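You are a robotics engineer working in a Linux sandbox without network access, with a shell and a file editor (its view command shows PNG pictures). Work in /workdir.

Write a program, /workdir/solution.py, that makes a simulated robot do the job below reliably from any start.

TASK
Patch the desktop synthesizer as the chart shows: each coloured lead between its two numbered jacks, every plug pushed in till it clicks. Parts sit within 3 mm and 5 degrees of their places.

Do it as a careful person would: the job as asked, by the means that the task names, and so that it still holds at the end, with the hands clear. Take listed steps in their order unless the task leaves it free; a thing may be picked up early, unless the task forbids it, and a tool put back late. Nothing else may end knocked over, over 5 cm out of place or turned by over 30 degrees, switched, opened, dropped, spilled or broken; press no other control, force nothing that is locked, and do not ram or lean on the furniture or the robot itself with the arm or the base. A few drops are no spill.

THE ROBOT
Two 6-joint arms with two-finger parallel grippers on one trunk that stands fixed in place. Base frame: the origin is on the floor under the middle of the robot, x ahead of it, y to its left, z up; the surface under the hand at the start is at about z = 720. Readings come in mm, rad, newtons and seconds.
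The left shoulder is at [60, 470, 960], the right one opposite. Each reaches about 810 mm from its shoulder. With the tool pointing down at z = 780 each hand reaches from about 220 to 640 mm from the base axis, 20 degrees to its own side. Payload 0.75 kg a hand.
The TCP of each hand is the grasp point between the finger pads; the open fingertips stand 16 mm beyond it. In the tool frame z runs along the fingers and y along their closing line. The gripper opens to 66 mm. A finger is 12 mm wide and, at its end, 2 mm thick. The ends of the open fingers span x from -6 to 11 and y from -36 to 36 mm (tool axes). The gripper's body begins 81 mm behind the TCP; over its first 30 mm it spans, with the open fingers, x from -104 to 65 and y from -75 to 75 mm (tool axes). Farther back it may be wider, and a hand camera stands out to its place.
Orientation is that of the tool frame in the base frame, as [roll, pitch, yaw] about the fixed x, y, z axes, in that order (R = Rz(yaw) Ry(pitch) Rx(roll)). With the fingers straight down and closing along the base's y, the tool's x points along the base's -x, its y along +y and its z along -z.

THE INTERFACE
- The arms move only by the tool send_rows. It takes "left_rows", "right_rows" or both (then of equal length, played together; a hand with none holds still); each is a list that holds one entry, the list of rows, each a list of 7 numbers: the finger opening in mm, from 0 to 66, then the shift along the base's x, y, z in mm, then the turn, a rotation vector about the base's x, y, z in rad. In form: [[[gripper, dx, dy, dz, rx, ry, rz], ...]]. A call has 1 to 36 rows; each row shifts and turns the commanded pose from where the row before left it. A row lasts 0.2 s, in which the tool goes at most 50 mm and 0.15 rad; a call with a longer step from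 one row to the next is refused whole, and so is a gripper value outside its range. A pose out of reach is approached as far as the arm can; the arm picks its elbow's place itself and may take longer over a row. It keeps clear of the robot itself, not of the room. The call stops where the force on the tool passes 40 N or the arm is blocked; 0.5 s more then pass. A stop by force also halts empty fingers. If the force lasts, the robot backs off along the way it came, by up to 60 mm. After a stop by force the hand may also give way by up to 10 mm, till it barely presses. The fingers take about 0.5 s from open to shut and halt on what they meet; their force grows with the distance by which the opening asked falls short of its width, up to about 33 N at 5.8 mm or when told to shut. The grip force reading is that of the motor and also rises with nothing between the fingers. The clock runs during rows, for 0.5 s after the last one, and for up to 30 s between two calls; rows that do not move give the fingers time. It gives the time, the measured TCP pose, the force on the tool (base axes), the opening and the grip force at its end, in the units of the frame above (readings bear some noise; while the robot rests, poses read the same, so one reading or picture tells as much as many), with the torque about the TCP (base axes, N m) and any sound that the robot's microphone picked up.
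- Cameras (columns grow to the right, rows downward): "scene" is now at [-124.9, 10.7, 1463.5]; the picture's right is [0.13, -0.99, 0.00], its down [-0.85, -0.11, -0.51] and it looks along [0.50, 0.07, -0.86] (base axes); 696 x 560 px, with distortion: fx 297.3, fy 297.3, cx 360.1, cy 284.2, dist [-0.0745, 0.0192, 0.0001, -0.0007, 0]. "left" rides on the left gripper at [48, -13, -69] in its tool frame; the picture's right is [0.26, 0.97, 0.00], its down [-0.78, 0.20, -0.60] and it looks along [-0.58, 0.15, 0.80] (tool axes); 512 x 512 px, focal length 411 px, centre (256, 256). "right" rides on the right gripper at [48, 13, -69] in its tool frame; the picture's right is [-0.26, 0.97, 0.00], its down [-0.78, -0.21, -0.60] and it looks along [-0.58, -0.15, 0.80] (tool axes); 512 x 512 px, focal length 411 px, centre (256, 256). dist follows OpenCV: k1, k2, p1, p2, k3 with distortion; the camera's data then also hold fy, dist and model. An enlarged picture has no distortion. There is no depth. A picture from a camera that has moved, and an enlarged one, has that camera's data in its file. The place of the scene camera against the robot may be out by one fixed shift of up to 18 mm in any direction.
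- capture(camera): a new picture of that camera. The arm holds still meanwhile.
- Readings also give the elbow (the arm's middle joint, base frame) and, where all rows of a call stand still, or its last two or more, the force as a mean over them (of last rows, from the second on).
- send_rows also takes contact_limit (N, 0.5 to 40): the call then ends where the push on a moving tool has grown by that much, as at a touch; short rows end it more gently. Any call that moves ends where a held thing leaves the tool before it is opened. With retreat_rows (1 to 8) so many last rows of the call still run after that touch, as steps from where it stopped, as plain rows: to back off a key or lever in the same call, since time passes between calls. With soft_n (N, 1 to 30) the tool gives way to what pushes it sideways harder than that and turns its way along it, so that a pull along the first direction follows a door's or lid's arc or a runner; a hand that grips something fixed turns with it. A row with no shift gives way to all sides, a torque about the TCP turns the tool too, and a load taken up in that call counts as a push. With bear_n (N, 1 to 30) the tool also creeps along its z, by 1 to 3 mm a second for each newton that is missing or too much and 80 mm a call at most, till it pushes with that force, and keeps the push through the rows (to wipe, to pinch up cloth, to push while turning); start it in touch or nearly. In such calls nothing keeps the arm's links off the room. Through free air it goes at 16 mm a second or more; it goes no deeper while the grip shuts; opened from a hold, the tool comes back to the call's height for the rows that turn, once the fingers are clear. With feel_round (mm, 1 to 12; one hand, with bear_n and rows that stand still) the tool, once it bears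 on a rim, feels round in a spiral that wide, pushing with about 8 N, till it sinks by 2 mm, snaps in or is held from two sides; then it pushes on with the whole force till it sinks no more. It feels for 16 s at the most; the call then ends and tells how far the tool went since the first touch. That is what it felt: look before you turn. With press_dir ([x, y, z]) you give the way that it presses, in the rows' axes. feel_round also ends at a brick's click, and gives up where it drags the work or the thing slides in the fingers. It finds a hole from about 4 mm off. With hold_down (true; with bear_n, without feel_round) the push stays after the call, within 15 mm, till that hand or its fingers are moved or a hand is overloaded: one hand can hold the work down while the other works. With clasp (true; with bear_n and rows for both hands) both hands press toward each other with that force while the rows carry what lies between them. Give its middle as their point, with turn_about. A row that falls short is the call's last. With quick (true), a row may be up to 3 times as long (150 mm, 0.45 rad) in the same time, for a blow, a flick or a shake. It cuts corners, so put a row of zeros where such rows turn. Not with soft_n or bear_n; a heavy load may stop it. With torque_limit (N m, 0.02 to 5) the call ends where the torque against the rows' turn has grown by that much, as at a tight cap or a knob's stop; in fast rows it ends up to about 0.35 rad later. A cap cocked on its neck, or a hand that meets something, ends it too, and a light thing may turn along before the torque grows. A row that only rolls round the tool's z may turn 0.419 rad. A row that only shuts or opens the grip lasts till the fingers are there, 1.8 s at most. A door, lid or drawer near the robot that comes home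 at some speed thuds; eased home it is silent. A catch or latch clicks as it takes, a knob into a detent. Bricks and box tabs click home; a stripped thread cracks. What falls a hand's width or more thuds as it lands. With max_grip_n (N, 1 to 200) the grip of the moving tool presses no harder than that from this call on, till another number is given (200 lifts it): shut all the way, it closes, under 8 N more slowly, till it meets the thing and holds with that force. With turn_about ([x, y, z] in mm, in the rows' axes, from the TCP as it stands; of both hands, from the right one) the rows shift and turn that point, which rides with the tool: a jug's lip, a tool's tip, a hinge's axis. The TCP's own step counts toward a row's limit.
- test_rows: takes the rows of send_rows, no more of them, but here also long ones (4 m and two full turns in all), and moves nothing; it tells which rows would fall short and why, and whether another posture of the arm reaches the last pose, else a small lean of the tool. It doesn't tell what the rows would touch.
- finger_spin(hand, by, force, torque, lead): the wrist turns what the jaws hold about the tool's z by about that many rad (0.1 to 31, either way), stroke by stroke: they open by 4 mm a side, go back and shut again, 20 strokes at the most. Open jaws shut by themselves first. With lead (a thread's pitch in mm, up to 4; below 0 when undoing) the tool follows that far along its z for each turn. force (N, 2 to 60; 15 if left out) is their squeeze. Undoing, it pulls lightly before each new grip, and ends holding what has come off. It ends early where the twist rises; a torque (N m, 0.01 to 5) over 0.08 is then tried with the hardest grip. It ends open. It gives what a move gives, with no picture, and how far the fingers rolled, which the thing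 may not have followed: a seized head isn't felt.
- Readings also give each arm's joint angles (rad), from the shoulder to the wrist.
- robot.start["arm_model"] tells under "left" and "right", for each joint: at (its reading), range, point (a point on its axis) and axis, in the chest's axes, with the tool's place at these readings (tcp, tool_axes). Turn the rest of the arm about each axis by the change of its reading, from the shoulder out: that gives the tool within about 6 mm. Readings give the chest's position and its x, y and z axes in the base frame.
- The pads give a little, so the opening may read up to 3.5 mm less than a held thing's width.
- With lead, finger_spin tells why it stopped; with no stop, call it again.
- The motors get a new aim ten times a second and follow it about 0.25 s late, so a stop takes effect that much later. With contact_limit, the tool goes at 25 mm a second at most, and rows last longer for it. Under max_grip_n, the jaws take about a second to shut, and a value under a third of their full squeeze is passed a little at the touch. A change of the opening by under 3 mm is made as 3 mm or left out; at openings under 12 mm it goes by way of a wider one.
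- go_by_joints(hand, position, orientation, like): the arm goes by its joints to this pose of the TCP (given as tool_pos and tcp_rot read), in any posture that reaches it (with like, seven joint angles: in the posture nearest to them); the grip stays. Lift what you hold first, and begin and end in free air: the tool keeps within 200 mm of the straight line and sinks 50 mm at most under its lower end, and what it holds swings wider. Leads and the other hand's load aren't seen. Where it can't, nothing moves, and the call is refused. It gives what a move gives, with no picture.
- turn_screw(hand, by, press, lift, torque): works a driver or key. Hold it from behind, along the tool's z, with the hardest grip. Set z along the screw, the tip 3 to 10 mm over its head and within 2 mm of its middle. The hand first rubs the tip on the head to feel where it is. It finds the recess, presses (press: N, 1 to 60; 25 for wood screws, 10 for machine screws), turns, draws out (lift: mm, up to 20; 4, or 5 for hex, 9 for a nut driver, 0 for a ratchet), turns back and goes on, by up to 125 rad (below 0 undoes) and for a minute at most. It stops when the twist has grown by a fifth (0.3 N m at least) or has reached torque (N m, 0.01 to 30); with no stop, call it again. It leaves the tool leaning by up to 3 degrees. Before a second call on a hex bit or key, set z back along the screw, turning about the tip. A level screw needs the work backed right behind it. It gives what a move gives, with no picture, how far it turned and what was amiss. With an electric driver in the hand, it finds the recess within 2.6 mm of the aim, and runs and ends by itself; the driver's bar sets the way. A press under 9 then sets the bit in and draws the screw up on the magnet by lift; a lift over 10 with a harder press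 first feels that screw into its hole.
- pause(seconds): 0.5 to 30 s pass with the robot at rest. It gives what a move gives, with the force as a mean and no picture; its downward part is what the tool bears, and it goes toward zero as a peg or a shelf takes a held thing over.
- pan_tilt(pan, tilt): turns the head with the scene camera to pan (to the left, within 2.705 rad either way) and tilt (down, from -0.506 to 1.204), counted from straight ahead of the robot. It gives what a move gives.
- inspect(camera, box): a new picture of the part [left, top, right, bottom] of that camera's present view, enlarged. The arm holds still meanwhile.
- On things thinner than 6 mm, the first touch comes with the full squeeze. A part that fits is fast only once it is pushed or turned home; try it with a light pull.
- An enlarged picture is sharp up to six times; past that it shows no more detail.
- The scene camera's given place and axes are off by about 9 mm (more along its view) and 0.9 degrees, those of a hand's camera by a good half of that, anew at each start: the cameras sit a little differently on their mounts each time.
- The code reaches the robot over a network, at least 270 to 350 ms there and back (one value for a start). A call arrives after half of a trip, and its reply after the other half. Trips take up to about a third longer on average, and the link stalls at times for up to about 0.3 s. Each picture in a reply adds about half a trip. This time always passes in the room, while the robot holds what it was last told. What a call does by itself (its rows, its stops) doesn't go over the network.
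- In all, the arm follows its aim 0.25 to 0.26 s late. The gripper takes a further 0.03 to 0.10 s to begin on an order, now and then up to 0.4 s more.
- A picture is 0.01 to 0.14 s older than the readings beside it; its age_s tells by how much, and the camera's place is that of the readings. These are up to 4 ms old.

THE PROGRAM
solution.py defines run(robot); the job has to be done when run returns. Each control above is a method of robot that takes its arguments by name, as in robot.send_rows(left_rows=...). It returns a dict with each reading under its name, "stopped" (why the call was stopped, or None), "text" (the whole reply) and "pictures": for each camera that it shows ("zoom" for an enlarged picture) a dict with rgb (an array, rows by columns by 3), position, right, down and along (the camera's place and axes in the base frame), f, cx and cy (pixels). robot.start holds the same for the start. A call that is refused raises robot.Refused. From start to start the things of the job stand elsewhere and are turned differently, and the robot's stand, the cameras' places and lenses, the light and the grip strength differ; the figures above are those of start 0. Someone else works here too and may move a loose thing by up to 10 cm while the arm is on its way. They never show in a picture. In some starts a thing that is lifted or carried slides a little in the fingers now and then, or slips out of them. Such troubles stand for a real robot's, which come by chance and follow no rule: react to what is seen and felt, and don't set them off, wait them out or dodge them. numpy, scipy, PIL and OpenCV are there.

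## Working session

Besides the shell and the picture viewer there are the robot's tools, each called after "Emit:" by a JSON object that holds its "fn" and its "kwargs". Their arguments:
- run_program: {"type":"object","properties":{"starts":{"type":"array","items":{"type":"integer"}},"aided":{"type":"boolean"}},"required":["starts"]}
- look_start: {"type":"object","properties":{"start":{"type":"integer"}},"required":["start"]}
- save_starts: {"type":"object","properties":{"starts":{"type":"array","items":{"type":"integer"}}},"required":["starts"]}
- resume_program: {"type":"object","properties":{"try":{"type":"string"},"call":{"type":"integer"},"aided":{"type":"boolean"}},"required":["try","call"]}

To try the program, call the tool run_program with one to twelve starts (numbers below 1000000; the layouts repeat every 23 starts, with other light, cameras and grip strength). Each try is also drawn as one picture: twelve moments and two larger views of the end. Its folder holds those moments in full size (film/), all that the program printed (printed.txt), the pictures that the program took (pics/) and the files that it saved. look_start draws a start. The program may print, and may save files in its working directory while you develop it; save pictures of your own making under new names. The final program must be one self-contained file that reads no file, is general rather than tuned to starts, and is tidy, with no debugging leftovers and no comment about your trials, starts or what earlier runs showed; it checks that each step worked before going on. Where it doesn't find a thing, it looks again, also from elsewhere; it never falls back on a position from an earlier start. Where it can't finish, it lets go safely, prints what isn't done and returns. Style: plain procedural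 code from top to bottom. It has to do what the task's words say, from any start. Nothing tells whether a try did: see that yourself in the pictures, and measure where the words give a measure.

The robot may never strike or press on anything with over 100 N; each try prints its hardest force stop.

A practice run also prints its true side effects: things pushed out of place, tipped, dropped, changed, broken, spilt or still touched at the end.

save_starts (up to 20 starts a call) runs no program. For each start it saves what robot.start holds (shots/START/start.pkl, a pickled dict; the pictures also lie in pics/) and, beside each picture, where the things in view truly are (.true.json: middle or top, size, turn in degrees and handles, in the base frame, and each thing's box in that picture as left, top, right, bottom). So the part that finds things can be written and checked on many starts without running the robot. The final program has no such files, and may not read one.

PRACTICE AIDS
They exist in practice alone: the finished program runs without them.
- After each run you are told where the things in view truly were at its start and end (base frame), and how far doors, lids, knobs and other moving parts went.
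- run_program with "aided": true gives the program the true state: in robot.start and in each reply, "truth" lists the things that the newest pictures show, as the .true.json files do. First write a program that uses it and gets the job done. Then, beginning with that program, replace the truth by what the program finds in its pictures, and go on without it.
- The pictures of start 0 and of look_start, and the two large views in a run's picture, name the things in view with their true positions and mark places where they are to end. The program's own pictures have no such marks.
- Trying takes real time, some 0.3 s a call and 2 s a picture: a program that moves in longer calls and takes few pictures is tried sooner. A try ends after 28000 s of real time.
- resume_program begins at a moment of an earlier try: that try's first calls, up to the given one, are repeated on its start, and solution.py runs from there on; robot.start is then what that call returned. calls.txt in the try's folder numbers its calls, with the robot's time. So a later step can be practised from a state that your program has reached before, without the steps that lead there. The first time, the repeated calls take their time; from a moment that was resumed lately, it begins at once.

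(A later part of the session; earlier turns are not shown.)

```bash
cd /workdir && cat src/c_calib.py src/d_plug.py src/e_scene.py
```

```text
# ---------------------------------------------------------------- calibration

def finger_outline(width):
    """Points and directions along the outline of both open fingers, in the tool frame."""
    edge = np.r_[[0] * 16, [2] * 8, [3] * 12]
    share = np.r_[np.linspace(0.2, 0.95, 16), np.linspace(0.12, 0.88, 8), np.linspace(0.06, 0.7, 12)][:, None]
    corners = (FINGER_OUTLINE + [0, width / 2, 0]) * np.array([[[1, 1, 1]], [[1, -1, 1]]])
    along = (corners[:, edge + 1] - corners[:, edge])
    return (corners[:, edge] + share * along).reshape(-1, 3), (along * [[[-1]], [[1]]]).reshape(-1, 3)


def pixel_normals(cam, points, along):
    pixels = project(cam, points)
    return pixels, unit((project(cam, points + 0.001 * along) - pixels)[:, ::-1] * [1, -1])


def fit_mount(shots):
    """How the hand's camera really sits against the fingers, from pictures at several openings."""
    grid = np.mgrid[-15:15.1:1.25, -15:15.1:1.25, -15:15.1:1.25].reshape(3, -1).T
    score = -0.0004 * (grid ** 2).sum(1)
    for cam, width in shots:
        points, along = finger_outline(width)
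        normals = pixel_normals(cam, points, along)[1]
        light = np.log(smooth(cam, 2.5).max(2) + 20)
        pixels = project(cam, points - grid[:, None])
        score += np.minimum(sample(light, pixels + 5 * normals) - sample(light, pixels - 5 * normals), 0.6).mean((1, 2))
    change, sizes = np.r_[grid[score.argmax()], 0, 0, 0], np.array([5, 5, 5, 0.007, 0.007, 0.007])
    for reach in (8, 4, 2):
        seen = []
        for cam, width in shots:
            points, along = finger_outline(width)
            pixels, normals = pixel_normals(nudged(cam, change), points, along)
            offset, strength = find_edges(smooth(cam), pixels, normals, reach)
            good = (strength > 6) & in_picture(cam, pixels)
            seen.append((cam, points[good], (pixels + offset[:, None] * normals)[good], normals[good]))

        def misses(change):
            gaps = [((project(nudged(cam, change), points) - at) * normals).sum(1) for cam, points, at, normals in seen]
            return np.r_[np.concatenate(gaps) / (0.3 * reach), change / sizes]

        fit = least_squares(misses, change, loss="soft_l1", x_scale=sizes)
        change = fit.x
    fitted = nudged(shots[0][0], change)
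    return {"t": fitted["t"], "R": fitted["R"]}, np.sum(np.abs(fit.fun[:-6]) < 1.5) / (len(shots) * len(along))


def synth_point(synth, local):
    """From the synthesizer's frame (origin in the middle of the jack row, x into the jacks) to the room."""
    return synth["place"] + np.asarray(local, float) @ turn([0, 0, synth["yaw"]]).T


def match_marks(cam, marks, gate):
    """Pair the ovals of a picture with the synthesizer's marks, which may be seen up to gate pixels off."""
    ovals = find_ovals(cam["rgb"])
    expected = project(cam, marks)
    sizes = MARK_SIZES * cam["f"] / np.maximum(depth_of(cam, marks), 1)
    alike = np.abs(ovals[:, 2, None] / sizes - 1) < 0.25
    gaps = ovals[:, None, :2] - expected
    best = (-np.inf, np.zeros(0, int), np.zeros((0, 2)))
    for i, k in zip(*np.nonzero(alike & (np.linalg.norm(gaps, axis=2) < gate))):
        apart = np.where(alike, np.linalg.norm(gaps - gaps[i, k], axis=2), np.inf)
        paired = apart.min(1) < 3 + np.linalg.norm(ovals[:, :2] - ovals[i, :2], axis=1) * min(0.14, gate / 300)
        missing = in_picture(cam, expected + gaps[i, k], sizes[:, None] / 2) & (apart.min(0) > sizes)
        score = paired.sum() - 0.7 * missing[16:].sum() * (gate > sizes.max()) - 0.9 * np.linalg.norm(gaps[i, k]) / gate
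        if score > best[0]:
            best = (score, apart.argmin(1)[paired], ovals[paired, :2])
    return best[1:]


def view_misses(arm, view, errors):
    q, cam, marks, pixels = view
    gaps = (project(in_room(cam, *true_chain(arm, q, errors)[:2]), marks) - pixels) * 410 / cam["f"]
    return gaps.ravel()


def refit_arm(arm):
    """Fit the arm's errors to its views of the synthesizer; views from postures like the present one count most."""
    weights = [1.7 / np.sqrt(1 + np.sum((view[0] - arm["q"]) ** 2) / 0.25 ** 2) for view in arm["views"]]
    weights[-1] *= 1.5

    def misses(scaled):
        gaps = [view_misses(arm, view, scaled * ERROR_SIZES) * w for view, w in zip(arm["views"], weights)]
        return np.concatenate([gap / (1 + (gap / 2) ** 2) ** 0.25 for gap in gaps] + [scaled])

    arm["errors"] = least_squares(misses, arm["errors"] / ERROR_SIZES, max_nfev=8).x * ERROR_SIZES


def sight_synth(arm, synth, cam, gate=14):
    """Use the rings and discs in a hand picture to improve the arm's model; returns how many were seen."""
    marks = synth_point(synth, MARKS)
    which, pixels = match_marks(in_room(cam, *tool_pose(arm)), marks, gate * cam["f"] / 410)
    if len(which) >= 2:
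        view = (arm["q"].copy(), dict(cam, rgb=None), marks[which], pixels)
        arm["views"] = arm["views"][:5] + arm["views"][5:][-14:] + [view]
        refit_arm(arm)
    return len(which)


def calibrate(arm, synth):
    """Learn how the hand's camera sits and where the arm truly goes; returns whether the views agree."""
    side = arm["side"]

    def go(x, y, z, pitch, roll=0.0):
        return move(arm, [(synth_point(synth, [x, y * side, z]), tool_axes(synth["yaw"], pitch, roll * side))], 66, 35)

    arm["views"], arm["errors"] = [], np.zeros(len(ERROR_SIZES))
    go(-110, 200, 45, 0)
    shots = [(hand_camera(arm), arm["width"])]
    set_opening(arm, 44)
    mount, share = fit_mount(shots + [(hand_camera(arm), arm["width"])])
    if share > 0.4:
        arm["mount"] = mount
    for pose in [(-15, 210, 120, 0), (-110, 180, 100, PITCH), (-20, 160, 90, 0), (-60, 150, 25, 0.5), (-40, 90, 50, PITCH, -0.2)]:
        if go(*pose):
            sight_synth(arm, synth, hand_camera(arm), [130, 50, 35][min(len(arm["views"]), 2)])
    park(arm)
    misses = [np.abs(view_misses(arm, view, arm["errors"])).mean() for view in arm["views"]]
    return len(misses) >= 4 and max(misses) < 2.5
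# ---------------------------------------------------------------- measuring a plug

def plug_parts():
    angles = np.linspace(0, 2 * np.pi, 24, endpoint=False)
    return [np.array([[station, radius * np.cos(a), radius * np.sin(a)] for station, radius in part for a in angles])
            for part in PLUG_PROFILE]


def plug_at(place, yaw):
    """A plug is a dict: place t of its body's middle and axes R, with x towards the pin."""
    return {"t": np.array(place, float), "R": turn([0, 0, yaw])}


def yaw_of(plug):
    return np.arctan2(plug["R"][1, 0], plug["R"][0, 0])


def plug_pixels(cam, plug, local):
    return project(cam, plug["t"] + local @ plug["R"].T)


def plug_outline(cam, plug):
    """The part of a plug's outline that the fingers leave free: points in its own frame, pixels, outward normals."""
    parts, scale = plug_parts(), cam["f"] / depth_of(cam, plug["t"])
    shapes = [plug_pixels(cam, plug, part).astype(np.float32) for part in parts]
    covered = np.zeros(cam["rgb"].shape[:2], np.uint8)
    for shape in shapes + cam.get("fingers", []):
        cv2.fillConvexPoly(covered, cv2.convexHull((shape * 16).astype(np.int32)), 255, shift=4)
    found = []
    for part, shape in zip(parts[:3], shapes):
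        ring = cv2.convexHull(shape, returnPoints=False)[:, 0]
        ring = np.r_[ring, ring[0]]
        sides = np.diff(shape[ring], axis=0)
        way = np.r_[0, np.cumsum(np.linalg.norm(sides, axis=1))]
        stops = np.arange(0.01, way[-1], 0.7 * scale)
        points = np.column_stack([np.interp(stops, way, column) for column in part[ring].T])
        found.append(np.c_[points, unit(sides[:, ::-1] * [1, -1])[np.searchsorted(way, stops) - 1]])
    points, normals = np.split(np.vstack(found), [3], axis=1)
    pixels = plug_pixels(cam, plug, points)
    beside = sample(covered, pixels + np.array([1.5, 1.5 + 0.6 * scale])[:, None, None] * normals)
    free = (beside == 0).all((0, 2)) & in_picture(cam, pixels)
    return points[free], pixels[free], normals[free]


def fit_plug(cams, plug, sizes, reaches=(1.5, 0.8, 0.5)):
    """Fit a plug's pose to the edges in the pictures; also returns the share of its outline that was found."""
    images, change = [smooth(cam) for cam in cams], np.zeros(6)
    for reach in reaches:
        seen, total = [], 0
        for cam, image in zip(cams, images):
            points, pixels, normals = plug_outline(cam, nudged(plug, change))
            scale = cam["f"] / depth_of(cam, plug["t"])
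            offset, strength = find_edges(image, pixels, normals, max(reach * scale, 1.5))
            good, total = strength > 3, total + len(points)
            seen.append((cam, points[good], (pixels + offset[:, None] * normals)[good], normals[good], scale))

        def misses(scaled):
            guess = nudged(plug, scaled * sizes)
            gaps = [((plug_pixels(cam, guess, points) - at) * normals).sum(1) / scale for cam, points, at, normals, scale in seen]
            return np.r_[np.concatenate(gaps) / (0.3 * reach), scaled]

        fit = least_squares(misses, change / sizes, loss="soft_l1", max_nfev=15)
        change = fit.x * sizes
    return nudged(plug, change), np.sum(np.abs(fit.fun[:-6]) < 1.7) / max(total, 30)


def ramp(values, low, high):
    return np.clip((values - low) / (high - low), 0, 1)


def likeness(cam, colour, distance):
    """For each pixel, how much it looks like a lead of this colour that is about this far away."""
    hue, saturation, value = cv2.split(cv2.cvtColor(smooth(cam) / 255, cv2.COLOR_RGB2HSV))
    if colour == "white":
        shrink = distance / cam["f"] / 2
        small = cv2.resize((value * 255).astype(np.uint8), None, fx=shrink, fy=shrink, interpolation=cv2.INTER_AREA)
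        ground = cv2.resize(cv2.medianBlur(small, 25), value.shape[::-1]) / np.float32(255)
        return ramp(value / np.maximum(ground, 0.2), 1.2, 1.45) * ramp(saturation, 0.32, 0.22)
    low, high = HUES[colour]
    apart = np.abs((hue - (low + high) / 2 + 180) % 360 - 180)
    return ramp((high - low) / 2 - apart, -2, 2) * ramp(saturation, 0.3, 0.46) * ramp(value, 0.06, 0.12)


def search_plug(cam, image, plug, shifts, turns):
    """The best place for a plug in a likeness image, among all shifts and turns of a guess, and its score."""
    axes = np.array([turn(vector) @ plug["R"] for vector in turns])
    ray, along = unit(plug["t"] - cam["t"]), axes[:, :, 0]
    across = np.cross(along, ray)
    bulge = PLUG_RADIUS * np.abs(along @ ray) / np.maximum(np.linalg.norm(across, axis=1), 0.3)
    stations = PLUG_PATTERN[:, 0] + bulge[:, None] * PLUG_PATTERN[:, 2]
    points = stations[..., None] * along[:, None] + PLUG_PATTERN[:, 1, None] * unit(across)[:, None]
    scores = sample(image, project(cam, plug["t"] + shifts[:, None, None] + points))[..., 0] @ PLUG_PATTERN[:, 3]
    weights = np.maximum(scores - scores.max() + 0.02, 0)
    best = np.unravel_index(scores.argmax(), scores.shape)
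    weights *= along @ along[best[1]] > 0.9
    place = plug["t"] + weights.sum(1) @ shifts / weights.sum()
    vector = weights.sum(0) @ Rotation.from_matrix(axes @ axes[best[1]].T).as_rotvec() / weights.sum()
    return {"t": place, "R": turn(vector) @ axes[best[1]]}, scores.max()


def grid_of(first, second, reach, step):
    """Shifts in the plane of two directions."""
    steps = np.arange(-reach, reach + 0.01, step)
    return (steps[:, None, None] * np.asarray(first) + steps[:, None] * np.asarray(second)).reshape(-1, 3)


def turns_about(axis, low, high, step):
    return np.outer(np.radians(np.arange(low, high + 0.01, step)), axis)
# ---------------------------------------------------------------- the scene camera

def scene_camera(robot, box):
    """One sharp picture of a box of the head's view, joined from enlarged tiles."""
    left, top, right, bottom = np.clip(box, 0, [695, 559, 696, 560])
    columns = np.linspace(left, right, int((right - left) // 205) + 2)
    rows = np.linspace(top, bottom, int((bottom - top) // 165) + 2)
    tiles = [camera_of(robot.inspect(camera="scene", box=[max(int(a) - 4, 0), max(int(c) - 4, 0), min(int(b) + 4, 696),
                                                          min(int(d) + 4, 560)])["pictures"]["zoom"])
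             for a, b in zip(columns, columns[1:]) for c, d in zip(rows, rows[1:])]
    f = tiles[0]["f"]
    low = np.min([-tile["c"] * f / tile["f"] for tile in tiles], 0)
    high = np.max([(tile["rgb"].shape[1::-1] - tile["c"]) * f / tile["f"] for tile in tiles], 0)
    rgb = np.zeros((*(high - low).astype(int)[::-1], 3), np.uint8)
    for tile in tiles:
        zoom = f / tile["f"]
        warp = np.c_[np.eye(2) * zoom, -low - zoom * tile["c"]]
        cv2.warpAffine(tile["rgb"], warp, rgb.shape[1::-1], rgb, cv2.INTER_LINEAR, cv2.BORDER_TRANSPARENT)
    return dict(tiles[0], c=-low, rgb=rgb)


def box_around(head, synth, low, high):
    """The box of the head's view that shows a block given by two corners in the synthesizer's frame."""
    corners = [[x, y, z] for x in (low[0], high[0]) for y in (low[1], high[1]) for z in (low[2], high[2])]
    pixels = project(head, synth_point(synth, corners))
    return np.r_[pixels.min(0), pixels.max(0)]


def place_row(cam, first, second, index, count):
    """The synthesizer's pose if two pixels show the discs at this index and count jacks further right."""
    ends = on_level(cam, np.array([first, second]), cam["t"][2] - 1) - cam["t"]
    ends = cam["t"] + ends * 28.0 * count / np.linalg.norm(ends[0] - ends[1])
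    yaw = np.arctan2(ends[1, 0] - ends[0, 0], ends[0, 1] - ends[1, 1])
    return {"place": ends[0] - turn([0, 0, yaw]) @ MARKS[16 + index], "yaw": yaw}


def find_synth(cam, known=None):
    """Find the row of discs and rings. The first time, this also gives the turn that levels the head's camera."""
    ovals, light, best = find_ovals(cam["rgb"]), smooth(cam).min(2), (0, None, None, None)
    spots = on_level(cam, ovals[:, :2], TABLE_LEVEL + 80)
    discs = np.abs(ovals[:, 2] * depth_of(cam, spots) / cam["f"] / MARK_SIZES[-1] - 1) < 0.2
    counts = np.linalg.norm(spots[:, None] - spots, axis=2) / 28.0
    pairs = discs[:, None] & discs & (spots[:, None, 1] > spots[:, 1]) & (np.abs(counts - 5) < 0.4)
    for i, j in zip(*np.nonzero(pairs)):
        for index in range(11):
            synth = place_row(cam, ovals[i, :2], ovals[j, :2], index, 5)
            marks = synth_point(synth, MARKS)
            scale = cam["f"] / depth_of(cam, marks)
            apart = np.linalg.norm(ovals[:, None, :2] - project(cam, marks), axis=2) / scale
            apart[np.abs(ovals[:, 2, None] / (MARK_SIZES * scale) - 1) > 0.3] = np.inf
            seen = apart.min(0) < 3.5
            rims = sample(light, project(cam, synth_point(synth, MARKS[16:] + [[[0, 8, 0]], [[0, -8, 0]]]))).min(0)
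            score = seen.sum() + np.sum(rims > 0.6 * np.median(rims))
            if known is not None:
                score -= 1.5 * (np.linalg.norm(synth["place"] - known["place"]) > 12)
            if score > best[0] and seen.sum() >= 9:
                best = (score, synth, seen, ovals[apart.argmin(0)[seen], :2])
    score, synth, seen, pixels = best
    if score < (36 if known is None else 22):
        return None
    start = known or dict(synth, levelling=np.zeros(6))
    sizes = np.array([300, 300, 300, 1, 0.02, 0.003] if known is None else [300, 300, 1e-6, 1, 1e-9, 1e-9])

    def guess(scaled):
        change = scaled * sizes
        return {"place": start["place"] + change[:3], "yaw": start["yaw"] + change[3]}, np.r_[0, 0, 0, change[4:], 0]

    def misses(scaled):
        synth, levelling = guess(scaled)
        return np.r_[(project(nudged(cam, levelling), synth_point(synth, MARKS[seen])) - pixels).ravel() / 0.4, scaled]

    first = np.r_[(synth["place"] - start["place"]) * [1, 1, 0], synth["yaw"] - start["yaw"], 0, 0] / sizes
    synth, levelling = guess(least_squares(misses, least_squares(misses, first).x, loss="soft_l1").x)
    return dict(synth, levelling=start["levelling"] + levelling)


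def read_chart(cam, synth):
    """The colour that the chart wants in each jack, from the arcs that leave the dots of its dark bar; or None."""
    grid = np.mgrid[150:151, 280:-280:-0.5, 300:60:-0.5][:, 0].T
    flat = sample(cam["rgb"], project(cam, synth_point(synth, grid)))
    grey = cv2.GaussianBlur(flat.max(2), (0, 0), 1)
    paper = np.percentile(flat.min(2), 90)
    dark = cv2.morphologyEx((grey < 0.6 * paper).astype(np.uint8), cv2.MORPH_OPEN, np.ones((3, 3), np.uint8))
    for contour in cv2.findContours(dark, cv2.RETR_LIST, cv2.CHAIN_APPROX_NONE)[0]:
        if not 400 < cv2.boundingRect(contour)[2] < 900:
            continue
        bar = cv2.drawContours(np.zeros_like(dark), [contour], 0, 1, -1)
        bar = cv2.morphologyEx(bar, cv2.MORPH_OPEN, np.ones((15, 15), np.uint8))
        rows, columns = np.nonzero(bar)
        if len(rows) < 10000:
            continue
        (x, y), size, angle = cv2.minAreaRect(np.c_[columns, rows].astype(np.float32))
        length, height, angle = max(size), min(size), np.radians((angle + 45) % 90 - 45)
        if not 7 < length / height < 16:
            continue
        axes = turn([0, 0, angle])[:2, :2]
        dots = np.c_[(np.arange(16) - 7.5) * length / 16.35, np.full(16, 0.43 * height)]
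        near = np.mgrid[-0.12:0.121:0.02, -0.04:0.041:0.04].reshape(2, -1).T * length / 16.35
        chart = colours_of_dots(sample(flat, (dots[:, None] + near) @ axes.T + (x, y)), paper)
        if len(chart) >= 2 and all(list(chart.values()).count(colour) == 2 for colour in chart.values()):
            return chart
    return None


def colours_of_dots(samples, paper):
    """Name the colour in each row of samples; a row that is dark all along has no lead."""
    chart = {}
    for jack, row in enumerate(samples):
        bright = np.median(row[np.argsort(row.max(1))[-8:]], 0).astype(np.float32)
        hue, saturation, value = cv2.cvtColor(bright[None, None], cv2.COLOR_RGB2HSV)[0, 0]
        if saturation > 0.3 and value > 0.4 * paper:
            chart.update({jack: name for name, span in HUES.items() if span and (hue - span[0]) % 360 < span[1] - span[0]})
        elif value > 0.75 * paper:
            chart[jack] = "white"
    return chart


def board_grid(board):
    """Points 2 mm apart over the board, at the height of a lying plug's middle."""
    x, y = np.mgrid[-220:110:2, -430:431:2]
    return synth_point(board, np.dstack([x, y, np.full(x.shape, LYING)]))


def beside_synth(synth, points, margin):
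    local = in_synth(synth, points)
    return (local[..., 0] < -margin) | (np.abs(local[..., 1]) > CASE[1, 1] + margin)


def plugs_on_board(cam, image, synth, board):
    """The plugs of one colour that lie on the board, the clearest first."""
    grid = board_grid(board)
    thick = cv2.blur(sample(image, project(cam, grid))[..., 0], (5, 5)) * beside_synth(synth, grid, 6)
    found = []
    for _ in range(10):
        spot = grid[np.unravel_index(thick.argmax(), thick.shape)]
        if thick.max() < 0.5:
            break
        plug, score = search_plug(cam, image, plug_at(spot, 0), grid_of([1, 0, 0], [0, 1, 0], 13.5, 1.5),
                                  turns_about(UP, -180, 175, 5))
        for centre in (spot, plug["t"]):
            thick[np.linalg.norm(grid - centre, axis=2) < 11] = 0
        if score > 0.6 and beside_synth(synth, plug["t"], 5):
            found.append(dict(plug, score=score))
    found.sort(key=lambda plug: -plug["score"])
    return [plug for k, plug in enumerate(found) if not any(overlap(plug, other) for other in found[:k])]


def overlap(plug, other):
    return (np.abs((plug["t"] - other["t"]) @ other["R"]) < [26, 8, 8]).all()


def plug_in_jack(cam, image, synth, jack):
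    """The plug that sticks in a jack, home or not, or None."""
    shifts = np.outer(np.arange(-3, 14, 0.5), -heading(synth["yaw"]))
    plug, score = search_plug(cam, image, jack_plug(synth, jack), shifts, np.zeros((1, 3)))
    return dict(fit_plug([cam], plug, np.array([2, 0.5, 0.01, 0.01, 0.01, 0.03]))[0], score=score) if score > 0.5 else None
```

```bash
cd /workdir && cat dev/trace.py dev/sum.py dev/t8.py dev/lib.py dev/show.py; ls runs
```

```text
import pickle,time as _time
np.set_printoptions(precision=1,suppress=True,linewidth=200)
_T0=_time.time(); _L={'n':0,'log':[],'cam':None,'calls':0,'dump':True}
_out=open('trace.txt','w',buffering=1)
def _p(*a): print(*a,file=_out)
def _bare(a): return {k:v for k,v in a.items() if k not in('robot','images')}
def _dump(tag,**kw):
    _L['n']+=1
    if _L['dump']: pickle.dump(kw,open('%03d_%s.pkl'%(_L['n'],tag),'wb'))
    return '#%d'%_L['n']
def _wrap(name,after,before=None):
    f=globals()[name]
    def g(*a,**k):
        if before: before(*a,**k)
        r=f(*a,**k); after(r,*a,**k); return r
    globals()[name]=g
def _clear(*a,**k): _L['log']=[]
def _lg(): return ' '.join(_L['log'])
def _pl(s,p): return None if p is None else '%s y%d p%d'%(in_synth(s,p['t']),round(np.degrees(yaw_of(p)-s['yaw'])),round(np.degrees(np.arcsin(p['R'][2,0]))))
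_wrap('search_plug',lambda r,*a: _L['log'].append('s%.2f'%r[1]))
_wrap('fit_plug',lambda r,*a: _L['log'].append('f%.2f'%r[1]))
_wrap('hand_camera',lambda r,*a: _L.update(cam=r))
_wrap('fit_mount',lambda r,s: _p('  mount',r[0]['t'],'%.2f'%r[1]))
def _ss(r,arm,synth,cam,gate=14):
    d=np.linalg.norm(tool_pose(arm)[0]-_L['pose']); _L['log'].append('n%d d%.1f'%(r,d))
    if gate>14: _p('  view',r,'d%.1f'%d,_dump('cal',cam=cam,arm=_bare(arm),synth=synth))
    elif arm['opening']==0: _p('  look n%d d%.1f'%(r,d),_dump('look',cam=cam,arm=_bare(arm),synth=synth))
_wrap('sight_synth',_ss,lambda arm,*a: _L.update(pose=tool_pose(arm)[0]))
_wrap('calibrate',lambda r,arm,s: _p('calibrate',arm['hand'],r,[round(float(np.abs(view_misses(arm,v,arm['errors'])).mean()),2) for v in arm['views']],arm['errors'][10:13]))
_wrap('see_plug',lambda r,arm,s,c,p,reach: _p('  see',reach,_pl(s,r),_lg(),_dump('see%d_%s'%(reach,c),cam=_L['cam'],arm=_bare(arm),synth=s,colour=c,plug=p,reach=reach,result=r)),_clear)
_wrap('see_held',lambda r,arm,c,h: _p('  held w%.1f'%arm['width'],h['t'],'->',r and (r['t'],round(np.degrees(np.arcsin(r['R'][2,0])))),_lg(),_dump('held_'+c,cam=_L['cam'],arm=_bare(arm),colour=c,held=h,result=r)),_clear)
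def _sp(r,arm,s,h,j,way,aim):
    _L['slide']=None; _p('  slide',way,r,' | '.join(_L['steps']),'end',pin_at(arm,s,h,j))
def _sb(arm,s,h,j,way,aim): _L.update(slide=(s,h,j),steps=['elbow %.2f %s'%(arm['q'][2],pin_at(arm,s,h,j))])
_wrap('slide_pin',_sp,_sb)
def _send(r,arm,*a,**k):
    if _L.get('slide'): _L['steps'].append('%.1f %.1f %.1f F%d'%(*pin_at(arm,*_L['slide']),np.linalg.norm(arm['force']))+(' '+str(r['heard']) if r.get('heard') else ''))
    elif r.get('heard'): _p('  HEARD',r['heard'])
    if r['stopped']: _p('  STOPPED',r['stopped'][:100])
_wrap('send',_send)
_wrap('move',lambda r,arm,*a,**k: r or _p('  MOVE FAILED',a[0][-1][0]))
_wrap('glide',lambda r,arm,pose,offs: r or _p('  GLIDE FAILED',pose[0]+offs[-1]-tool_pose(arm)[0]))
_wrap('survey',lambda r,job: _p('survey',r,job['synth']['place'],'%.2f'%np.degrees(job['synth']['yaw']),'t%d'%(_time.time()-_T0),'call',_L['calls'],_dump('survey',job=_bare(job))))
def _ls(r,job,c):
    if r[0] or r[2]: _p(' lead',c,'empty',[j+1 for j in r[0]],[_pl(job['synth'],p)+' %.2f'%p['score'] for p in r[1]],{j+1:_pl(job['synth'],p) for j,p in r[2].items()})
_wrap('lead_state',_ls)
_wrap('fit_one',lambda r,job,arms,c,p,j,ij: print(c,j+1,'home' if j in job['home'] else 'NOT HOME'),lambda job,arms,c,p,j,ij: _p('== %s %d in_jack %s'%(c,j+1,ij),_pl(job['synth'],p)))
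_wrap('take_plug',lambda *a: 0,lambda arm,*a: _p('  arm',arm['hand'],a[3:]))
_wrap('put_down',lambda r,arm,s,h,spot: _p('  PUT DOWN',_pl(s,spot)))
_wrap('find_job',lambda r,robot: _p('job',r and (r['synth'],r['chart'])))
_run=run
def run(robot):
    for name in ('send_rows','capture','inspect','pan_tilt'):
        def wrap(f):
            def g(**k):
                r=f(**k); _L['calls']+=1; return r
            return g
        setattr(robot,name,wrap(getattr(robot,name)))
    _run(robot)
import sys,re
for f in sys.argv[1:]:
    print('#####',f); line=''
    for l in open(f+'/trace.txt'):
        l=l.rstrip()
        if l.startswith('=='): print(line); line=re.sub(r'in_jack (False|True)',lambda m:'J' if m.group(1)=='True' else 'B',l[3:]).split('[')[0]
        elif l.startswith('  arm'): line+=l.split()[1][0].upper()+' '
        elif l.startswith('  slide'):
            w=l.split(); steps=l.split('|'); Fs=[int(x) for x in re.findall(r'F(\d+)',l)] or [0]
            line+='<%s %s e%s n%d F%d %s> '%(w[1],w[2],w[4],len(steps)-1,max(Fs),re.sub(r'\s+',' ',l.split('end')[-1].strip()))
        elif 'None' in l and (l.startswith('  see') or l.startswith('  held')): line+='['+re.sub(r'\s+',' ',l.strip())[:8]+' NONE '+l.split()[-1]+'] '
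        elif any(k in l for k in ('STOPPED','FAILED','PUT DOWN','HEARD')): line+=l.strip()[:12]+' '
        elif l.startswith('calibrate'): line+='CAL '+l.split()[2]+' '
        elif l.startswith('survey'): last=l
    print(line); print(last)


import pickle
def run(robot):
    arms=[make_arm(robot,h) for h in ('left','right')]
    out=[]
    for arm in arms: park(arm)
    for arm,p in zip(arms,[(500,40,880)]):
        move(arm,[(np.array(p,float),tool_axes(0))],20)
        log=[]
        def go(step,n=2,tail=0):
            step=np.array(step,float); r=send(arm,[step/n]*n+[step*0]*tail); h=arm['hand']
            log.append(dict(step=step,n=n,tail=tail,q=arm['q'].copy(),slack=arm['slack'].copy(),F=arm['force'],T=np.array(r[h+'_ft_torque']),read=arm['read']))
        for k in range(6): go([0.01,0,0,0,0,0])
        for k in range(14): go([0.2,0,0,0,0,0])
        for k in range(8): go([0,0,1.0,0,0,0])
        for k in range(8): go([2.5,0,0,0,0,0],6,0)
        for k in range(8): go([-2.5,0,0,0,0,0],2,3)
        for k in range(8): go([2,0,0,0,0,0],1,0)
        out.append((dict((k,v) for k,v in arm.items() if k!='robot'),log))
        park(arm)
    pickle.dump(out,open('fric.pkl','wb'))
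import glob,pickle,os,sys
os.environ['OMP_NUM_THREADS']='1'
_src=open('/workdir/src/_head.py').read()+''.join(open(f).read()+'\n\n' for f in sorted(glob.glob('/workdir/src/[a-y]_*.py')))
open('/tmp/all_src.py','w').write(_src)
exec(compile(_src,'/tmp/all_src.py','exec'))
np.set_printoptions(precision=2,suppress=True,linewidth=200)
sys.path.insert(0,'/workdir/dev')
from mont import mont
def draw(im,p,col=(0,255,0),r=10):
    for q in np.asarray(p).reshape(-1,2):
        if np.all(np.abs(q)<5000): cv2.circle(im,(int(round(q[0]*16)),int(round(q[1]*16))),r,col,-1,cv2.LINE_AA,4)
def bgr(cam): return np.ascontiguousarray(cam['rgb'][:,:,::-1])
def ld(f): return pickle.load(open(f,'rb'))
exec(open('/workdir/dev/lib.py').read())
# usage: show.py cols size run:n ...
ims=[]
for a in sys.argv[3:]:
    r,n=a.split(':')[:2]; f=glob.glob('runs/%s/%03d_*.pkl'%(r.replace('_','_start'),int(n)))[0]; d=ld(f)
    if 'job' in d:
        j=d['job']; im=bgr(j['cam']); y=float(a.split(':')[2]) if a.count(':')>1 else 0
        c=project(j['cam'],synth_point(j['synth'],[-70,y,-15])).astype(int); im=im[max(c[1]-170,0):c[1]+170,max(c[0]-170,0):c[0]+170].copy()
    else:
        cam=d['cam']; im=bgr(cam)
        if d.get('result') is not None:
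            if 'held' not in d: cam=in_room(cam,*tool_pose(d['arm']))
            draw(im,plug_outline(cam,d['result'])[1],(0,255,0),14)
    im=cv2.resize(im,(512,512)); cv2.putText(im,os.path.basename(f)[:-4],(4,504),0,0.7,(0,255,255),2); ims.append(im)
mont(ims,cols=int(sys.argv[1]),size=int(sys.argv[2]))
002_start1
004_start0
005_start0
006_start0
007_start0
008_start0
008_start1
008_start3
008_start7
009_start1
009_start8
010_start1
011_start1
012_start0
013_start0
014_start0
015_start0
016_start0
017_start0
017_start3
018_start2
019_start0
019_start6
020_start0
021_start2
022_start0
022_start2
022_start3
022_start6
023_start101
023_start102
023_start103
023_start104
023_start105
023_start106
023_start107
023_start108
023_start109
023_start110
023_start111
023_start112
024_start101
025_start101
025_start102
026_start101
027_start101
```

```bash
cd /workdir && cat dev/t6.py; python3 dev/sum.py runs/025_start101 runs/025_start102
```

```text
import time
T0=time.time()
CH=dict(orange=(10,13),red=(3,6))
def calibrate(arm,synth):
    sg=arm['side']; at=lambda *l: synth_point(synth,l)
    move(arm,[(at(-110,sg*200,130),tool_axes(0))],66)
    cam=hand_camera(arm); print('first',sight_synth(arm,synth,cam,80))
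    move(arm,[(at(-110,sg*200,40),tool_axes(0,0))],66)
    shots=[(hand_camera(arm),arm['width'])]; set_opening(arm,44); shots.append((hand_camera(arm),arm['width']))
    old=arm['mount']; arm['mount'],ok=fit_mount(shots); print('mount',arm['mount']['t']-old['t'],ok)
    arm['views']=[(q,dict(c,**arm['mount']),m,p) for q,c,m,p in arm['views']]; refit_arm(arm)
    for l,R in [((-110,sg*180,100),tool_axes(0)),((-20,sg*170,90),tool_axes(0,0)),((-60,sg*150,25),tool_axes(0,0.5)),((-40,sg*90,50),tool_axes(0,PITCH,-sg*0.2))]:
        if not move(arm,[(at(*l),R)],66): print('skip'); continue
        cam=hand_camera(arm); e=arm['errors']; n=sight_synth(arm,synth,cam,40)
        print('view',n,'before %.2f'%np.abs(view_misses(arm,arm['views'][-1],e)).mean(),'after',[round(float(np.abs(view_misses(arm,v,arm['errors'])).mean()),2) for v in arm['views']])
    park(arm)
def tr(robot,box):
    r=robot.inspect(camera='scene',box=box); return camera_of(r['pictures']['zoom']),r['truth']
def survey(robot):
    a,ta=tr(robot,[165,200,365,361]); b,tb=tr(robot,[355,200,555,361])
    T={(t['name'],tuple(t['centre'])):t for t in ta+tb}; T=list(T.values())
    dump('scene',cams=[a,b],truth=T); return T
def tplug(t): return plug_at(t['centre'],np.radians(t['yaw']+90))
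def near(T,colour,p):
    c=[t for t in T if t['name'].startswith(colour+' synth plug')]
    return min(c,key=lambda t:np.linalg.norm(np.array(t['centre'])-p)) if c else None
def shot(arm,tag,colour,p,**kw):
    cam=hand_camera(arm); T=LAST['truth']; t=near(T,colour,p)
    dump(tag,cam=cam,arm=bare(arm),colour=colour,truth=t,**kw); return cam,t
LAST={}
def do(arm,synth,colour,plug,jack,filled):
    grip=next(grips_for(arm,synth,plug))
    def viewing(dist,row):
        pt=arm['mount']['t']+dist*unit(arm['mount']['R']@[0,row,1]); pt[1]=0
        return plug['t']-grip[1]@pt,grip[1]
    v=viewing(150,-0.33)
    move(arm,[raised(v,70),v],44,speed=35); r0=arm['read'][0]
    cam,t=shot(arm,'hover',colour,plug['t'],plug=plug); n=sight_synth(arm,synth,cam); c1=in_room(cam,*tool_pose(arm))
    if t is None or np.linalg.norm(t['centre']-plug['t'])>4: print('MOVED',t); return False
    back=-heading(yaw_of(plug)); up=np.array([0,0,1.])
    move(arm,[(grip[0]+18*up+9*back,grip[1])],24)
    cam,t=shot(arm,'low',colour,plug['t'],plug=plug); n2=sight_synth(arm,synth,cam); c2=in_room(cam,*tool_pose(arm))
    plug,ok=fit_plug([c2],plug,np.array([3,3,0.1,0.02,0.02,0.1]))
    print(' lying',n,n2,plug['t'],plug['R'][:,0],'ok %.2f'%ok,t and (t['centre'],t['yaw'],t['tilt']))
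    grip=next(grips_for(arm,synth,plug),grip)
    miss=glide(arm,grip,np.outer([18,12,7,3.5,1.5,0],up+0.5*back))
    held=in_hand(plug,*tool_pose(arm)); set_opening(arm,0)
    held['t'][1]=0; a=held['R'][:,0]; held['R']=turn(np.cross(a,unit(a*[1,0,1])))@held['R']
    def zoom(tag):
        c=project(cam0,held['t']-3*held['R'][:,0]); z=hand_camera(arm,np.r_[c-100,c+100].clip(0,511)); dump(tag,cam=z,held=held,colour=colour,arm=bare(arm),truth=near(LAST['truth'],colour,tool_pose(arm)[0])); return z
    cam0=dict(cam); 
    h1,ok=fit_plug([zoom('grasped')],held,np.array([1,0.5,1,0.01,0.04,0.01]),(1.5,0.8,0.4,0.25))
    print(' grasp miss',miss,'w',arm['width'],'held',held['t'],held['R'][:,0],'fit',h1['t'],h1['R'][:,0],'ok %.2f'%ok)
    pose=plugging_pose(arm,synth,held,jack,filled); fw=heading(synth['yaw'])
    look=(pose[0]-35*fw+55*up,pose[1])
    move(arm,[raised(tool_pose(arm),50),look],speed=15)
    h2,ok=fit_plug([zoom('carried')],held,np.array([1,0.5,1,0.01,0.04,0.01]),(1.5,0.8,0.4,0.25))
    cam,t=shot(arm,'look',colour,look[0],held=held,h1=h1); n=sight_synth(arm,synth,cam)
    p,R=tool_pose(arm); print(' look',n,'w',arm['width'],'fit',h2['t'],h2['R'][:,0],'ok %.2f'%ok,'room',p+R@h2['t'],t and (t['centre'],t['yaw'],t['tilt']))
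    if arm['width']<8: print('LOST'); return False
    held=h2; pose=plugging_pose(arm,synth,held,jack,filled) or pose
    offs=[-(13.7+d)*fw+z*up for d,z in [(24,12),(18,8),(13,4.5),(9,2.2),(6,0.8),(3.5,0.2),(1,0)]]
    move(arm,[(pose[0]+offs[0],pose[1])],speed=15); miss=glide(arm,pose,offs)
    tip=held['t']+PLUG_TIP*held['R'][:,0]
    def st():
        p,R=tool_pose(arm); return in_synth(synth,p+R@tip)-JACKS[jack]
    def rot(): return np.degrees(turn_to(tool_pose(arm)[1],pose[1]))
    free=arm['slack'].copy(); hole=np.zeros(3); locked=False; felt=False; snap=False; force=0.; last=None; log=[]
    for k in range(20):
        s=st(); ex=arm['slack']-free
        print('  %2d'%k,s,'rot',rot(),'f %.1f'%force,'F',arm['force'],'t %.0f'%(time.time()-T0))
        log.append(dict(s=s,rot=rot(),q=arm['q'].copy(),slack=arm['slack'].copy(),F=arm['force'],T=LAST.get(arm['hand']+'_ft_torque'),force=force))
        if snap or force>22 or s[0]>19: break
        J=chain(arm,arm['q'])[2]; give=J@(J[:3].T@fw/1000/np.array([70,260,320,45,100,30]))
        short=0 if last is None else 2.5-(s[0]-last); last=s[0]
        more=max(1.2*short,-force); force+=more
        if s[0]<1.5 and force>6 and not felt:
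            send(arm,[free-arm['slack']]); snap=press(arm,fw,4,feel_round=3); felt=True; free=np.zeros(6); hole=st()*[0,1,1]; locked=True; force=0; last=None; print('  FEEL'); continue
        if s[0]>3 and not locked: hole=s*[0,1,0.7]; locked=True
        step=np.r_[(2.5-more/1.2)*fw+0.5*(hole-s)*[0,not locked,1],-0.6*np.radians(rot())]+give*more
        r=send(arm,[step/2]*2); snap='snap' in str(r.get('heard'))
        if r['stopped']: break
    dump('log',log=log)
    if not LAST['stopped']: send(arm,[(free*0.5-arm['slack'])/2]*2)
    print(' rest',st(),arm['force'])
    set_opening(arm,20); print(' open',st(),arm['force'])
    p,R=tool_pose(arm); move(arm,[(p-R[:,2]*35,R)],speed=12)
    cam,t=shot(arm,'out',colour,pose[0],jack=jack); print(' RESULT',colour,jack+1,snap,t and (t['centre'],t['yaw'],t['tilt']))
    return True
DBG=[1]
def run(robot):
    for name in ('send_rows','capture','inspect'):
        def wrap(f):
            def g(**k):
                r=f(**k); LAST.clear(); LAST.update(r)
                if r.get('heard'): print('   heard',r['heard'])
                if r.get('stopped'): print('   stopped',r['stopped'][:110])
                return r
            return g
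        setattr(robot,name,wrap(getattr(robot,name)))
    arms=[make_arm(robot,h) for h in ('left','right')]
    pl=[t['centre'] for t in robot.start['truth'] if 'synth plug' in t['name']]
    x0=pl[0][0]; y0=max(p[1] for p in pl)-392
    synth=dict(place=np.array([x0+71,y0,778.]),yaw=0.)
    for a in arms: park(a)
    r=robot.pan_tilt(pan=0.0,tilt=0.9); dump('wide',cams=[tr(robot,[160,120,560,442])[0]],synth=synth)
    robot.pan_tilt(pan=float(np.arctan2(y0,x0+150)),tilt=float(np.arctan2(690,x0+125)))
    dump('chart',cams=[tr(robot,[270,130,450,275])[0]],synth=synth)
    for a in arms: calibrate(a,synth)
    filled={}
    for colour,js in CH.items():
        js=[j-1 for j in js]
        for attempt in range(4):
            todo=[j for j in js if j not in filled]
            if not todo: break
            T=survey(robot)
            loose=[tplug(t) for t in T if t['name'].startswith(colour+' synth plug') and t['centre'][2]<768]
            print(colour,[(p['t'],round(np.degrees(yaw_of(p)))) for p in loose])
            if not loose: break
            opts=[]
            for j in todo:
                J=jack_plug(synth,j)['t']; loose.sort(key=lambda p:np.linalg.norm(p['t']-J))
                cross=len(loose)>1 and (loose[0]['t'][1]>loose[1]['t'][1])!=(j==js[0]); opts.append((np.linalg.norm(loose[-1]['t']-J)+100*cross,j,loose[0]))
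            _,jack,plug=min(opts,key=lambda o:o[0])
            able=[a for a in sorted(arms,key=lambda a:-a['side']*(plug['t'][1]+jack_plug(synth,jack)['t'][1])) for g in list(grips_for(a,synth,plug))[:1] if plugging_pose(a,synth,in_hand(plug,*g),jack,filled)]
            if not able: print('NO ARM',colour,jack+1); break
            print('==',colour,jack+1,able[0]['hand'])
            if do(able[0],synth,colour,plug,jack,filled): filled[jack]=colour
            park(able[0])
    survey(robot); print('filled',len(filled))
##### runs/025_start101
CAL True CAL True 
orange 13 B R <1 stuck e1.67 n15 F35 [11.7 0.7 -0.7]> <-1 stuck e1.61 n6 F13 [11. 0.3 -1. ]> 
orange 13 J R <1 home e1.60 n12 F31 [15.7 0.4 0.3]> 
orange 10 B R <1 home e1.34 n14 F25 [14.9 0.1 -0.4]> 
green 7 B R <1 stuck e1.09 n9 F35 [ 9.3 1.1 -1. ]> <-1 stuck e1.03 n7 F22 [ 5.5 0.5 -1.5]> 
green 7 J R <1 stuck e0.89 n9 F37 [10. 0.2 -2.3]> 
green 12 B R <1 home e1.56 n14 F23 [14.7 0.3 -0.6]> 
green 7 J L STOPPED stop <1 stuck e0.70 n5 F29 [ 9. -0.9 -2.4]> 
green 7 J L STOPPED stop <1 stuck e0.69 n5 F30 [ 9.3 -0.4 -1.2]> 
green 7 J CAL True R <1 home e1.06 n9 F32 [14.6 0.6 -0.5]> 
red 3 B L <1 missed e1.16 n4 F27 [ 0.5 -1. -2.8]> <-1 out e1.13 n3 F21 [ -6.6 2.5 -10.9]> <1 missed e1.17 n3 F19 [ 0.5 -4.6 -1.4]> <-1 out e1.15 n3 F21 [ -6.1 1. -10.3]> <1 stuck e1.30 n11 F36 [ 9.8 -0.6 0.2]> 
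red 3 J L STOPPED stop <1 stuck e1.12 n8 F31 [14.8 1.1 1.6]> 
red 6 B R <1 stuck e1.08 n8 F34 [ 6.6 1.8 -2.4]> <-1 stuck e1.00 n6 F21 [ 6.7 2.1 -2.7]> 
red 6 J L <1 home e0.78 n8 F35 [13.3 0.4 0.2]> 
red 3 J CAL False L <1 stuck e0.93 n8 F35 [ 8.9 0. -0.8]> 
red 3 J L <1 stuck e0.89 n5 F37 [10. -0.2 -0.9]> 
red 3 J L <1 stuck e1.27 n8 F39 [10.4 -0.2 -0.9]> 
red 3 J L STOPPED stop <1 stuck e1.26 n7 F18 [13.4 0.1 0.1]> 
red 3 J L <1 home e1.38 n8 F39 [13.1 -0.6 0.4]> 
blue 5 B L <1 missed e1.00 n4 F30 [ 0.6 -1.2 -1.4]> <-1 out e0.96 n3 F24 [ -7.1 1.4 -12.1]> <1 missed e1.15 n3 F21 [-0.8 -6. -1.1]> <-1 out e1.12 n2 F21 [ -5.6 1.6 -13. ]> <1 missed e1.01 n3 F23 [-0.6 -5.5 0.3]> <-1 out e0.98 n2 F24 [ -5.9 2.3 -11.7]> <1 missed e1.01 n3 F21 [-0.3 -3.1 -3.1]> <-1 out e0.98 n3 F26 [ -7.7 2.7 -13.8]> <1 missed e1.29 n4 F24 [ 0.7 -0.4 -1.1]> <-1 out e1.27 n3 F19 [ -5.2 2.9 -10.3]> PUT DOWN [-7 
blue 5 B L <1 missed e1.01 n4 F27 [ 0.7 -1.1 -1.5]> <-1 out e0.96 n3 F17 [ -6.1 2.8 -14.4]> <1 missed e1.15 n4 F23 [-0.6 -6. -4.8]> <-1 out e1.08 n2 F24 [ -4.7 2.1 -13.7]> <1 missed e0.98 n3 F23 [ 0.5 -4.5 -0.1]> <-1 out e0.94 n2 F23 [ -5.7 1.7 -12.4]> <1 missed e0.99 n3 F22 [ 0.4 -2.8 -2. ]> <-1 out e0.96 n2 F20 [ -4.1 2.4 -10.6]> <1 missed e1.29 n4 F24 [ 1.1 -1.4 -1.2]> <-1 out e1.25 n3 F21 [ -6.5 2.7 -11.6]> PUT DOWN [-7 
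blue 5 B CAL True L <1 missed e1.00 n4 F26 [ 0.7 -0.9 -2.2]> <-1 out e0.96 n3 F25 [ -6.7 1.8 -10.4]> <1 missed e1.08 n4 F24 [-0.2 -5.4 -1.4]> <-1 out e1.03 n2 F24 [ -5.1 1.4 -15.2]> <1 missed e1.05 n3 F21 [-0.3 -2.9 0.1]> <-1 out e1.03 n2 F17 [-4.2 1.1 -8.9]> <1 missed e1.06 n3 F26 [-0.1 -2.6 -2.3]> <-1 out e1.03 n2 F21 [ -5.2 3.6 -14.3]> STOPPED stop <1 stuck e1.07 n9 F32 [ 8. -0. -0.3]> 
blue 9 B L GLIDE FAILED STOPPED stop MOVE FAILED  
blue 9 B L GLIDE FAILED STOPPED stop 
blue 9 B L GLIDE FAILED 
blue 5 J R <1 stuck e0.76 n4 F34 [ 9.4 1.4 -3.3]> 
blue 9 B L GLIDE FAILED 
blue 5 J R <1 home e0.67 n7 F34 [13.3 0.3 -2.1]> 
blue 9 B L [held w12 NONE #200] 
blue 9 B L GLIDE FAILED 
blue 9 B L GLIDE FAILED 
white 14 B R [held w10 NONE #210] 
white 14 B R <1 home e1.70 n17 F27 [17.4 0.2 -1.7]> 
white 16 B R <1 home e1.86 n17 F30 [16.2 -0.3 -0. ]> 
yellow 1 B L <1 missed e1.40 n4 F19 [-0.3 -2.4 -2.3]> <-1 out e1.38 n3 F19 [-7.8 1. -8.5]> <1 missed e1.39 n4 F18 [ 0.4 -4.3 -2.1]> <-1 out e1.38 n3 F17 [-5.2 -0.1 -7.9]> <1 home e1.52 n12 F26 [12.9 0.6 0.2]> 
yellow 2 B L <1 stuck e1.26 n12 F35 [10.1 0.4 -0.7]> <-1 stuck e1.22 n6 F19 [ 9.6 0.5 -0.9]> 
yellow 2 J L <1 stuck e1.23 n12 F35 [23.9 3.6 1.7]> 
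purple 15 B R <1 missed e1.67 n4 F17 [ 0.8 0.9 -1.6]> <-1 out e1.64 n3 F15 [-5.8 -1.9 -7.7]> <1 home e1.63 n15 F31 [13.2 -0.1 -1.5]> 
purple 11 B R <1 home e1.39 n11 F24 [14.6 0.2 -0.7]> 
survey True [530.2 -61.5 782.3] -1.40 t4701 call 1460 #265
##### runs/025_start102
CAL True CAL True 
orange 13 B R <1 home e2.12 n16 F30 [14.3 -0.1 -0. ]> 
orange 10 B R <1 home e1.87 n15 F29 [13.7 0.2 -0.2]> 
red 3 B L <1 missed e1.30 n4 F22 [ 1.3 -0.7 -0.9]> <-1 out e1.29 n4 F14 [-5.5 -0.1 -5.8]> <1 missed e1.30 n4 F18 [ 0.2 -2.5 -2. ]> <-1 out e1.28 n3 F13 [-4.9 -1.1 -5.9]> <1 missed e1.45 n4 F22 [ 1.8 -0.6 -0.2]> <-1 out e1.43 n4 F13 [-5.5 0.7 -6. ]> <1 missed e1.45 n4 F17 [ 0.5 -1.7 -2.7]> <-1 out e1.44 n3 F14 [-4.9 1.5 -8.2]> <1 missed e1.11 n4 F21 [ 1.1 -0.6 -0.2]> <-1 out e1.10 n3 F14 [-4.2 2.5 -7.3]> PUT DOWN [-7 
red 6 B R <1 missed e1.40 n4 F20 [ 0.4 0.7 -1.5]> <-1 out e1.39 n4 F18 [-6.5 -1.5 -7.7]> <1 missed e1.41 n4 F18 [ 0.1 3.6 -1.7]> <-1 out e1.39 n4 F16 [-7.7 -0.3 -7.9]> <1 home e1.55 n14 F26 [14.4 0.4 0.3]> 
red 3 B R <1 stuck e1.12 n10 F35 [ 7.8 0.7 -1.5]> <-1 stuck e1.08 n6 F18 [ 7.4 1. -1.9]> 
red 3 B L [held w6. NONE #60] 
red 3 J L <1 home e1.30 n11 F33 [13.5 0. 0. ]> 
green 7 B R <1 missed e1.55 n4 F19 [ 1.4 0.5 -0.9]> <-1 out e1.53 n4 F12 [-4.1 -0. -5.2]> <1 missed e1.52 n4 F18 [-0.5 4.8 -1.9]> <-1 out e1.51 n3 F18 [-4.9 -1.1 -8.5]> <1 home e1.67 n15 F31 [13.2 0.7 0.3]> 
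green 12 B R <1 home e2.04 n15 F29 [14.2 0.5 -0.1]> 
blue 5 B L <1 missed e1.15 n5 F26 [ 1.2 -1.1 -0.7]> <-1 out e1.12 n4 F18 [-5.2 0.5 -6.8]> <1 missed e1.13 n3 F19 [ 0.2 -3.2 -0.8]> <-1 out e1.12 n3 F12 [-4. -0.8 -5.5]> <1 missed e0.92 n4 F28 [ 1.5 -0.4 -0.4]> <-1 out e0.87 n3 F20 [-4.6 1.8 -9. ]> <1 missed e0.94 n4 F23 [-0.1 -2.6 -2.3]> <-1 out e0.91 n3 F17 [-6. 0.5 -8.9]> <1 missed e1.30 n4 F17 [ 2.1 -0.3 0.1]> <-1 out e1.29 n2 F9 [-9.4 -6.6 -1.9]> PUT DOWN [-9 
blue 5 B L <1 missed e1.15 n4 F21 [ 1.6 -0.7 -0.6]> <-1 out e1.12 n4 F17 [-5. 0.7 -6.8]> <1 missed e1.14 n4 F22 [-0.3 -3.9 -2.3]> <-1 out e1.12 n3 F14 [-5.1 -0.5 -8.1]> <1 stuck e0.94 n9 F38 [ 8.9 -0.3 0.4]> 
blue 9 B R <1 missed e1.78 n4 F16 [ 1.7 0.9 -0.6]> <-1 out e1.76 n3 F6 [-8. 10.7 -2.3]> <1 missed e1.75 n4 F14 [-0.1 2.9 -2.1]> <-1 out e1.73 n4 F14 [-5.6 1. -3.8]> <1 home e1.87 n13 F22 [13.5 0.4 -0. ]> 
blue 5 J R <1 stuck e1.24 n8 F35 [ 9.5 0.5 -1.8]> 
blue 5 J R <1 stuck e1.25 n6 F34 [ 9. -0.3 -1.7]> 
blue 5 J CAL True R <1 stuck e1.16 n6 F34 [ 9.4 -0.2 -2.3]> 
blue 5 J CAL True L <1 stuck e0.67 n7 F39 [ 9.3 0. -2.8]> 
blue 5 J R <1 stuck e1.13 n9 F35 [10. 0.6 -1.6]> 
white 14 B R <1 missed e2.11 n4 F17 [ 1.4 0.9 -2.2]> <-1 out e2.10 n4 F13 [-4.5 0.2 -2.2]> <1 missed e2.07 n4 F13 [ 0.5 1.9 -1.3]> <-1 out e2.07 n4 F13 [-5.1 -0.3 -3.7]> <1 home e2.13 n14 F22 [14.3 0.3 0.4]> 
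white 16 B R <1 missed e2.32 n4 F21 [ 0.7 0.8 -2.5]> <-1 out e2.31 n4 F12 [-4.5 -0.4 -2.2]> <1 missed e2.29 n3 F12 [ 0. 2.3 -1.8]> <-1 out e2.29 n4 F12 [-6.4 1.2 -1.4]> <1 home e2.24 n15 F24 [13. 0.2 0.5]> 
yellow 1 B L <1 home e1.56 n14 F26 [13.7 -0.4 -0.7]> 
yellow 2 B L <1 missed e1.44 n4 F18 [ 1.7 -0.8 -0.6]> <-1 out e1.42 n4 F14 [-5.6 0.5 -6.2]> <1 missed e1.44 n4 F24 [ 0.5 -2.1 -1.7]> <-1 out e1.41 n3 F13 [-4.6 -1.6 -5.4]> <1 home e1.58 n14 F26 [13.6 -0.2 0.2]> 
purple 15 B R <1 home e2.28 n16 F26 [15.9 -0.2 -0.4]> 
purple 11 B R <1 home e1.96 n14 F23 [13.6 0.4 -0.6]> 
survey True [ 426.7 -128.4  774. ] 0.41 t4142 call 1297 #209
```

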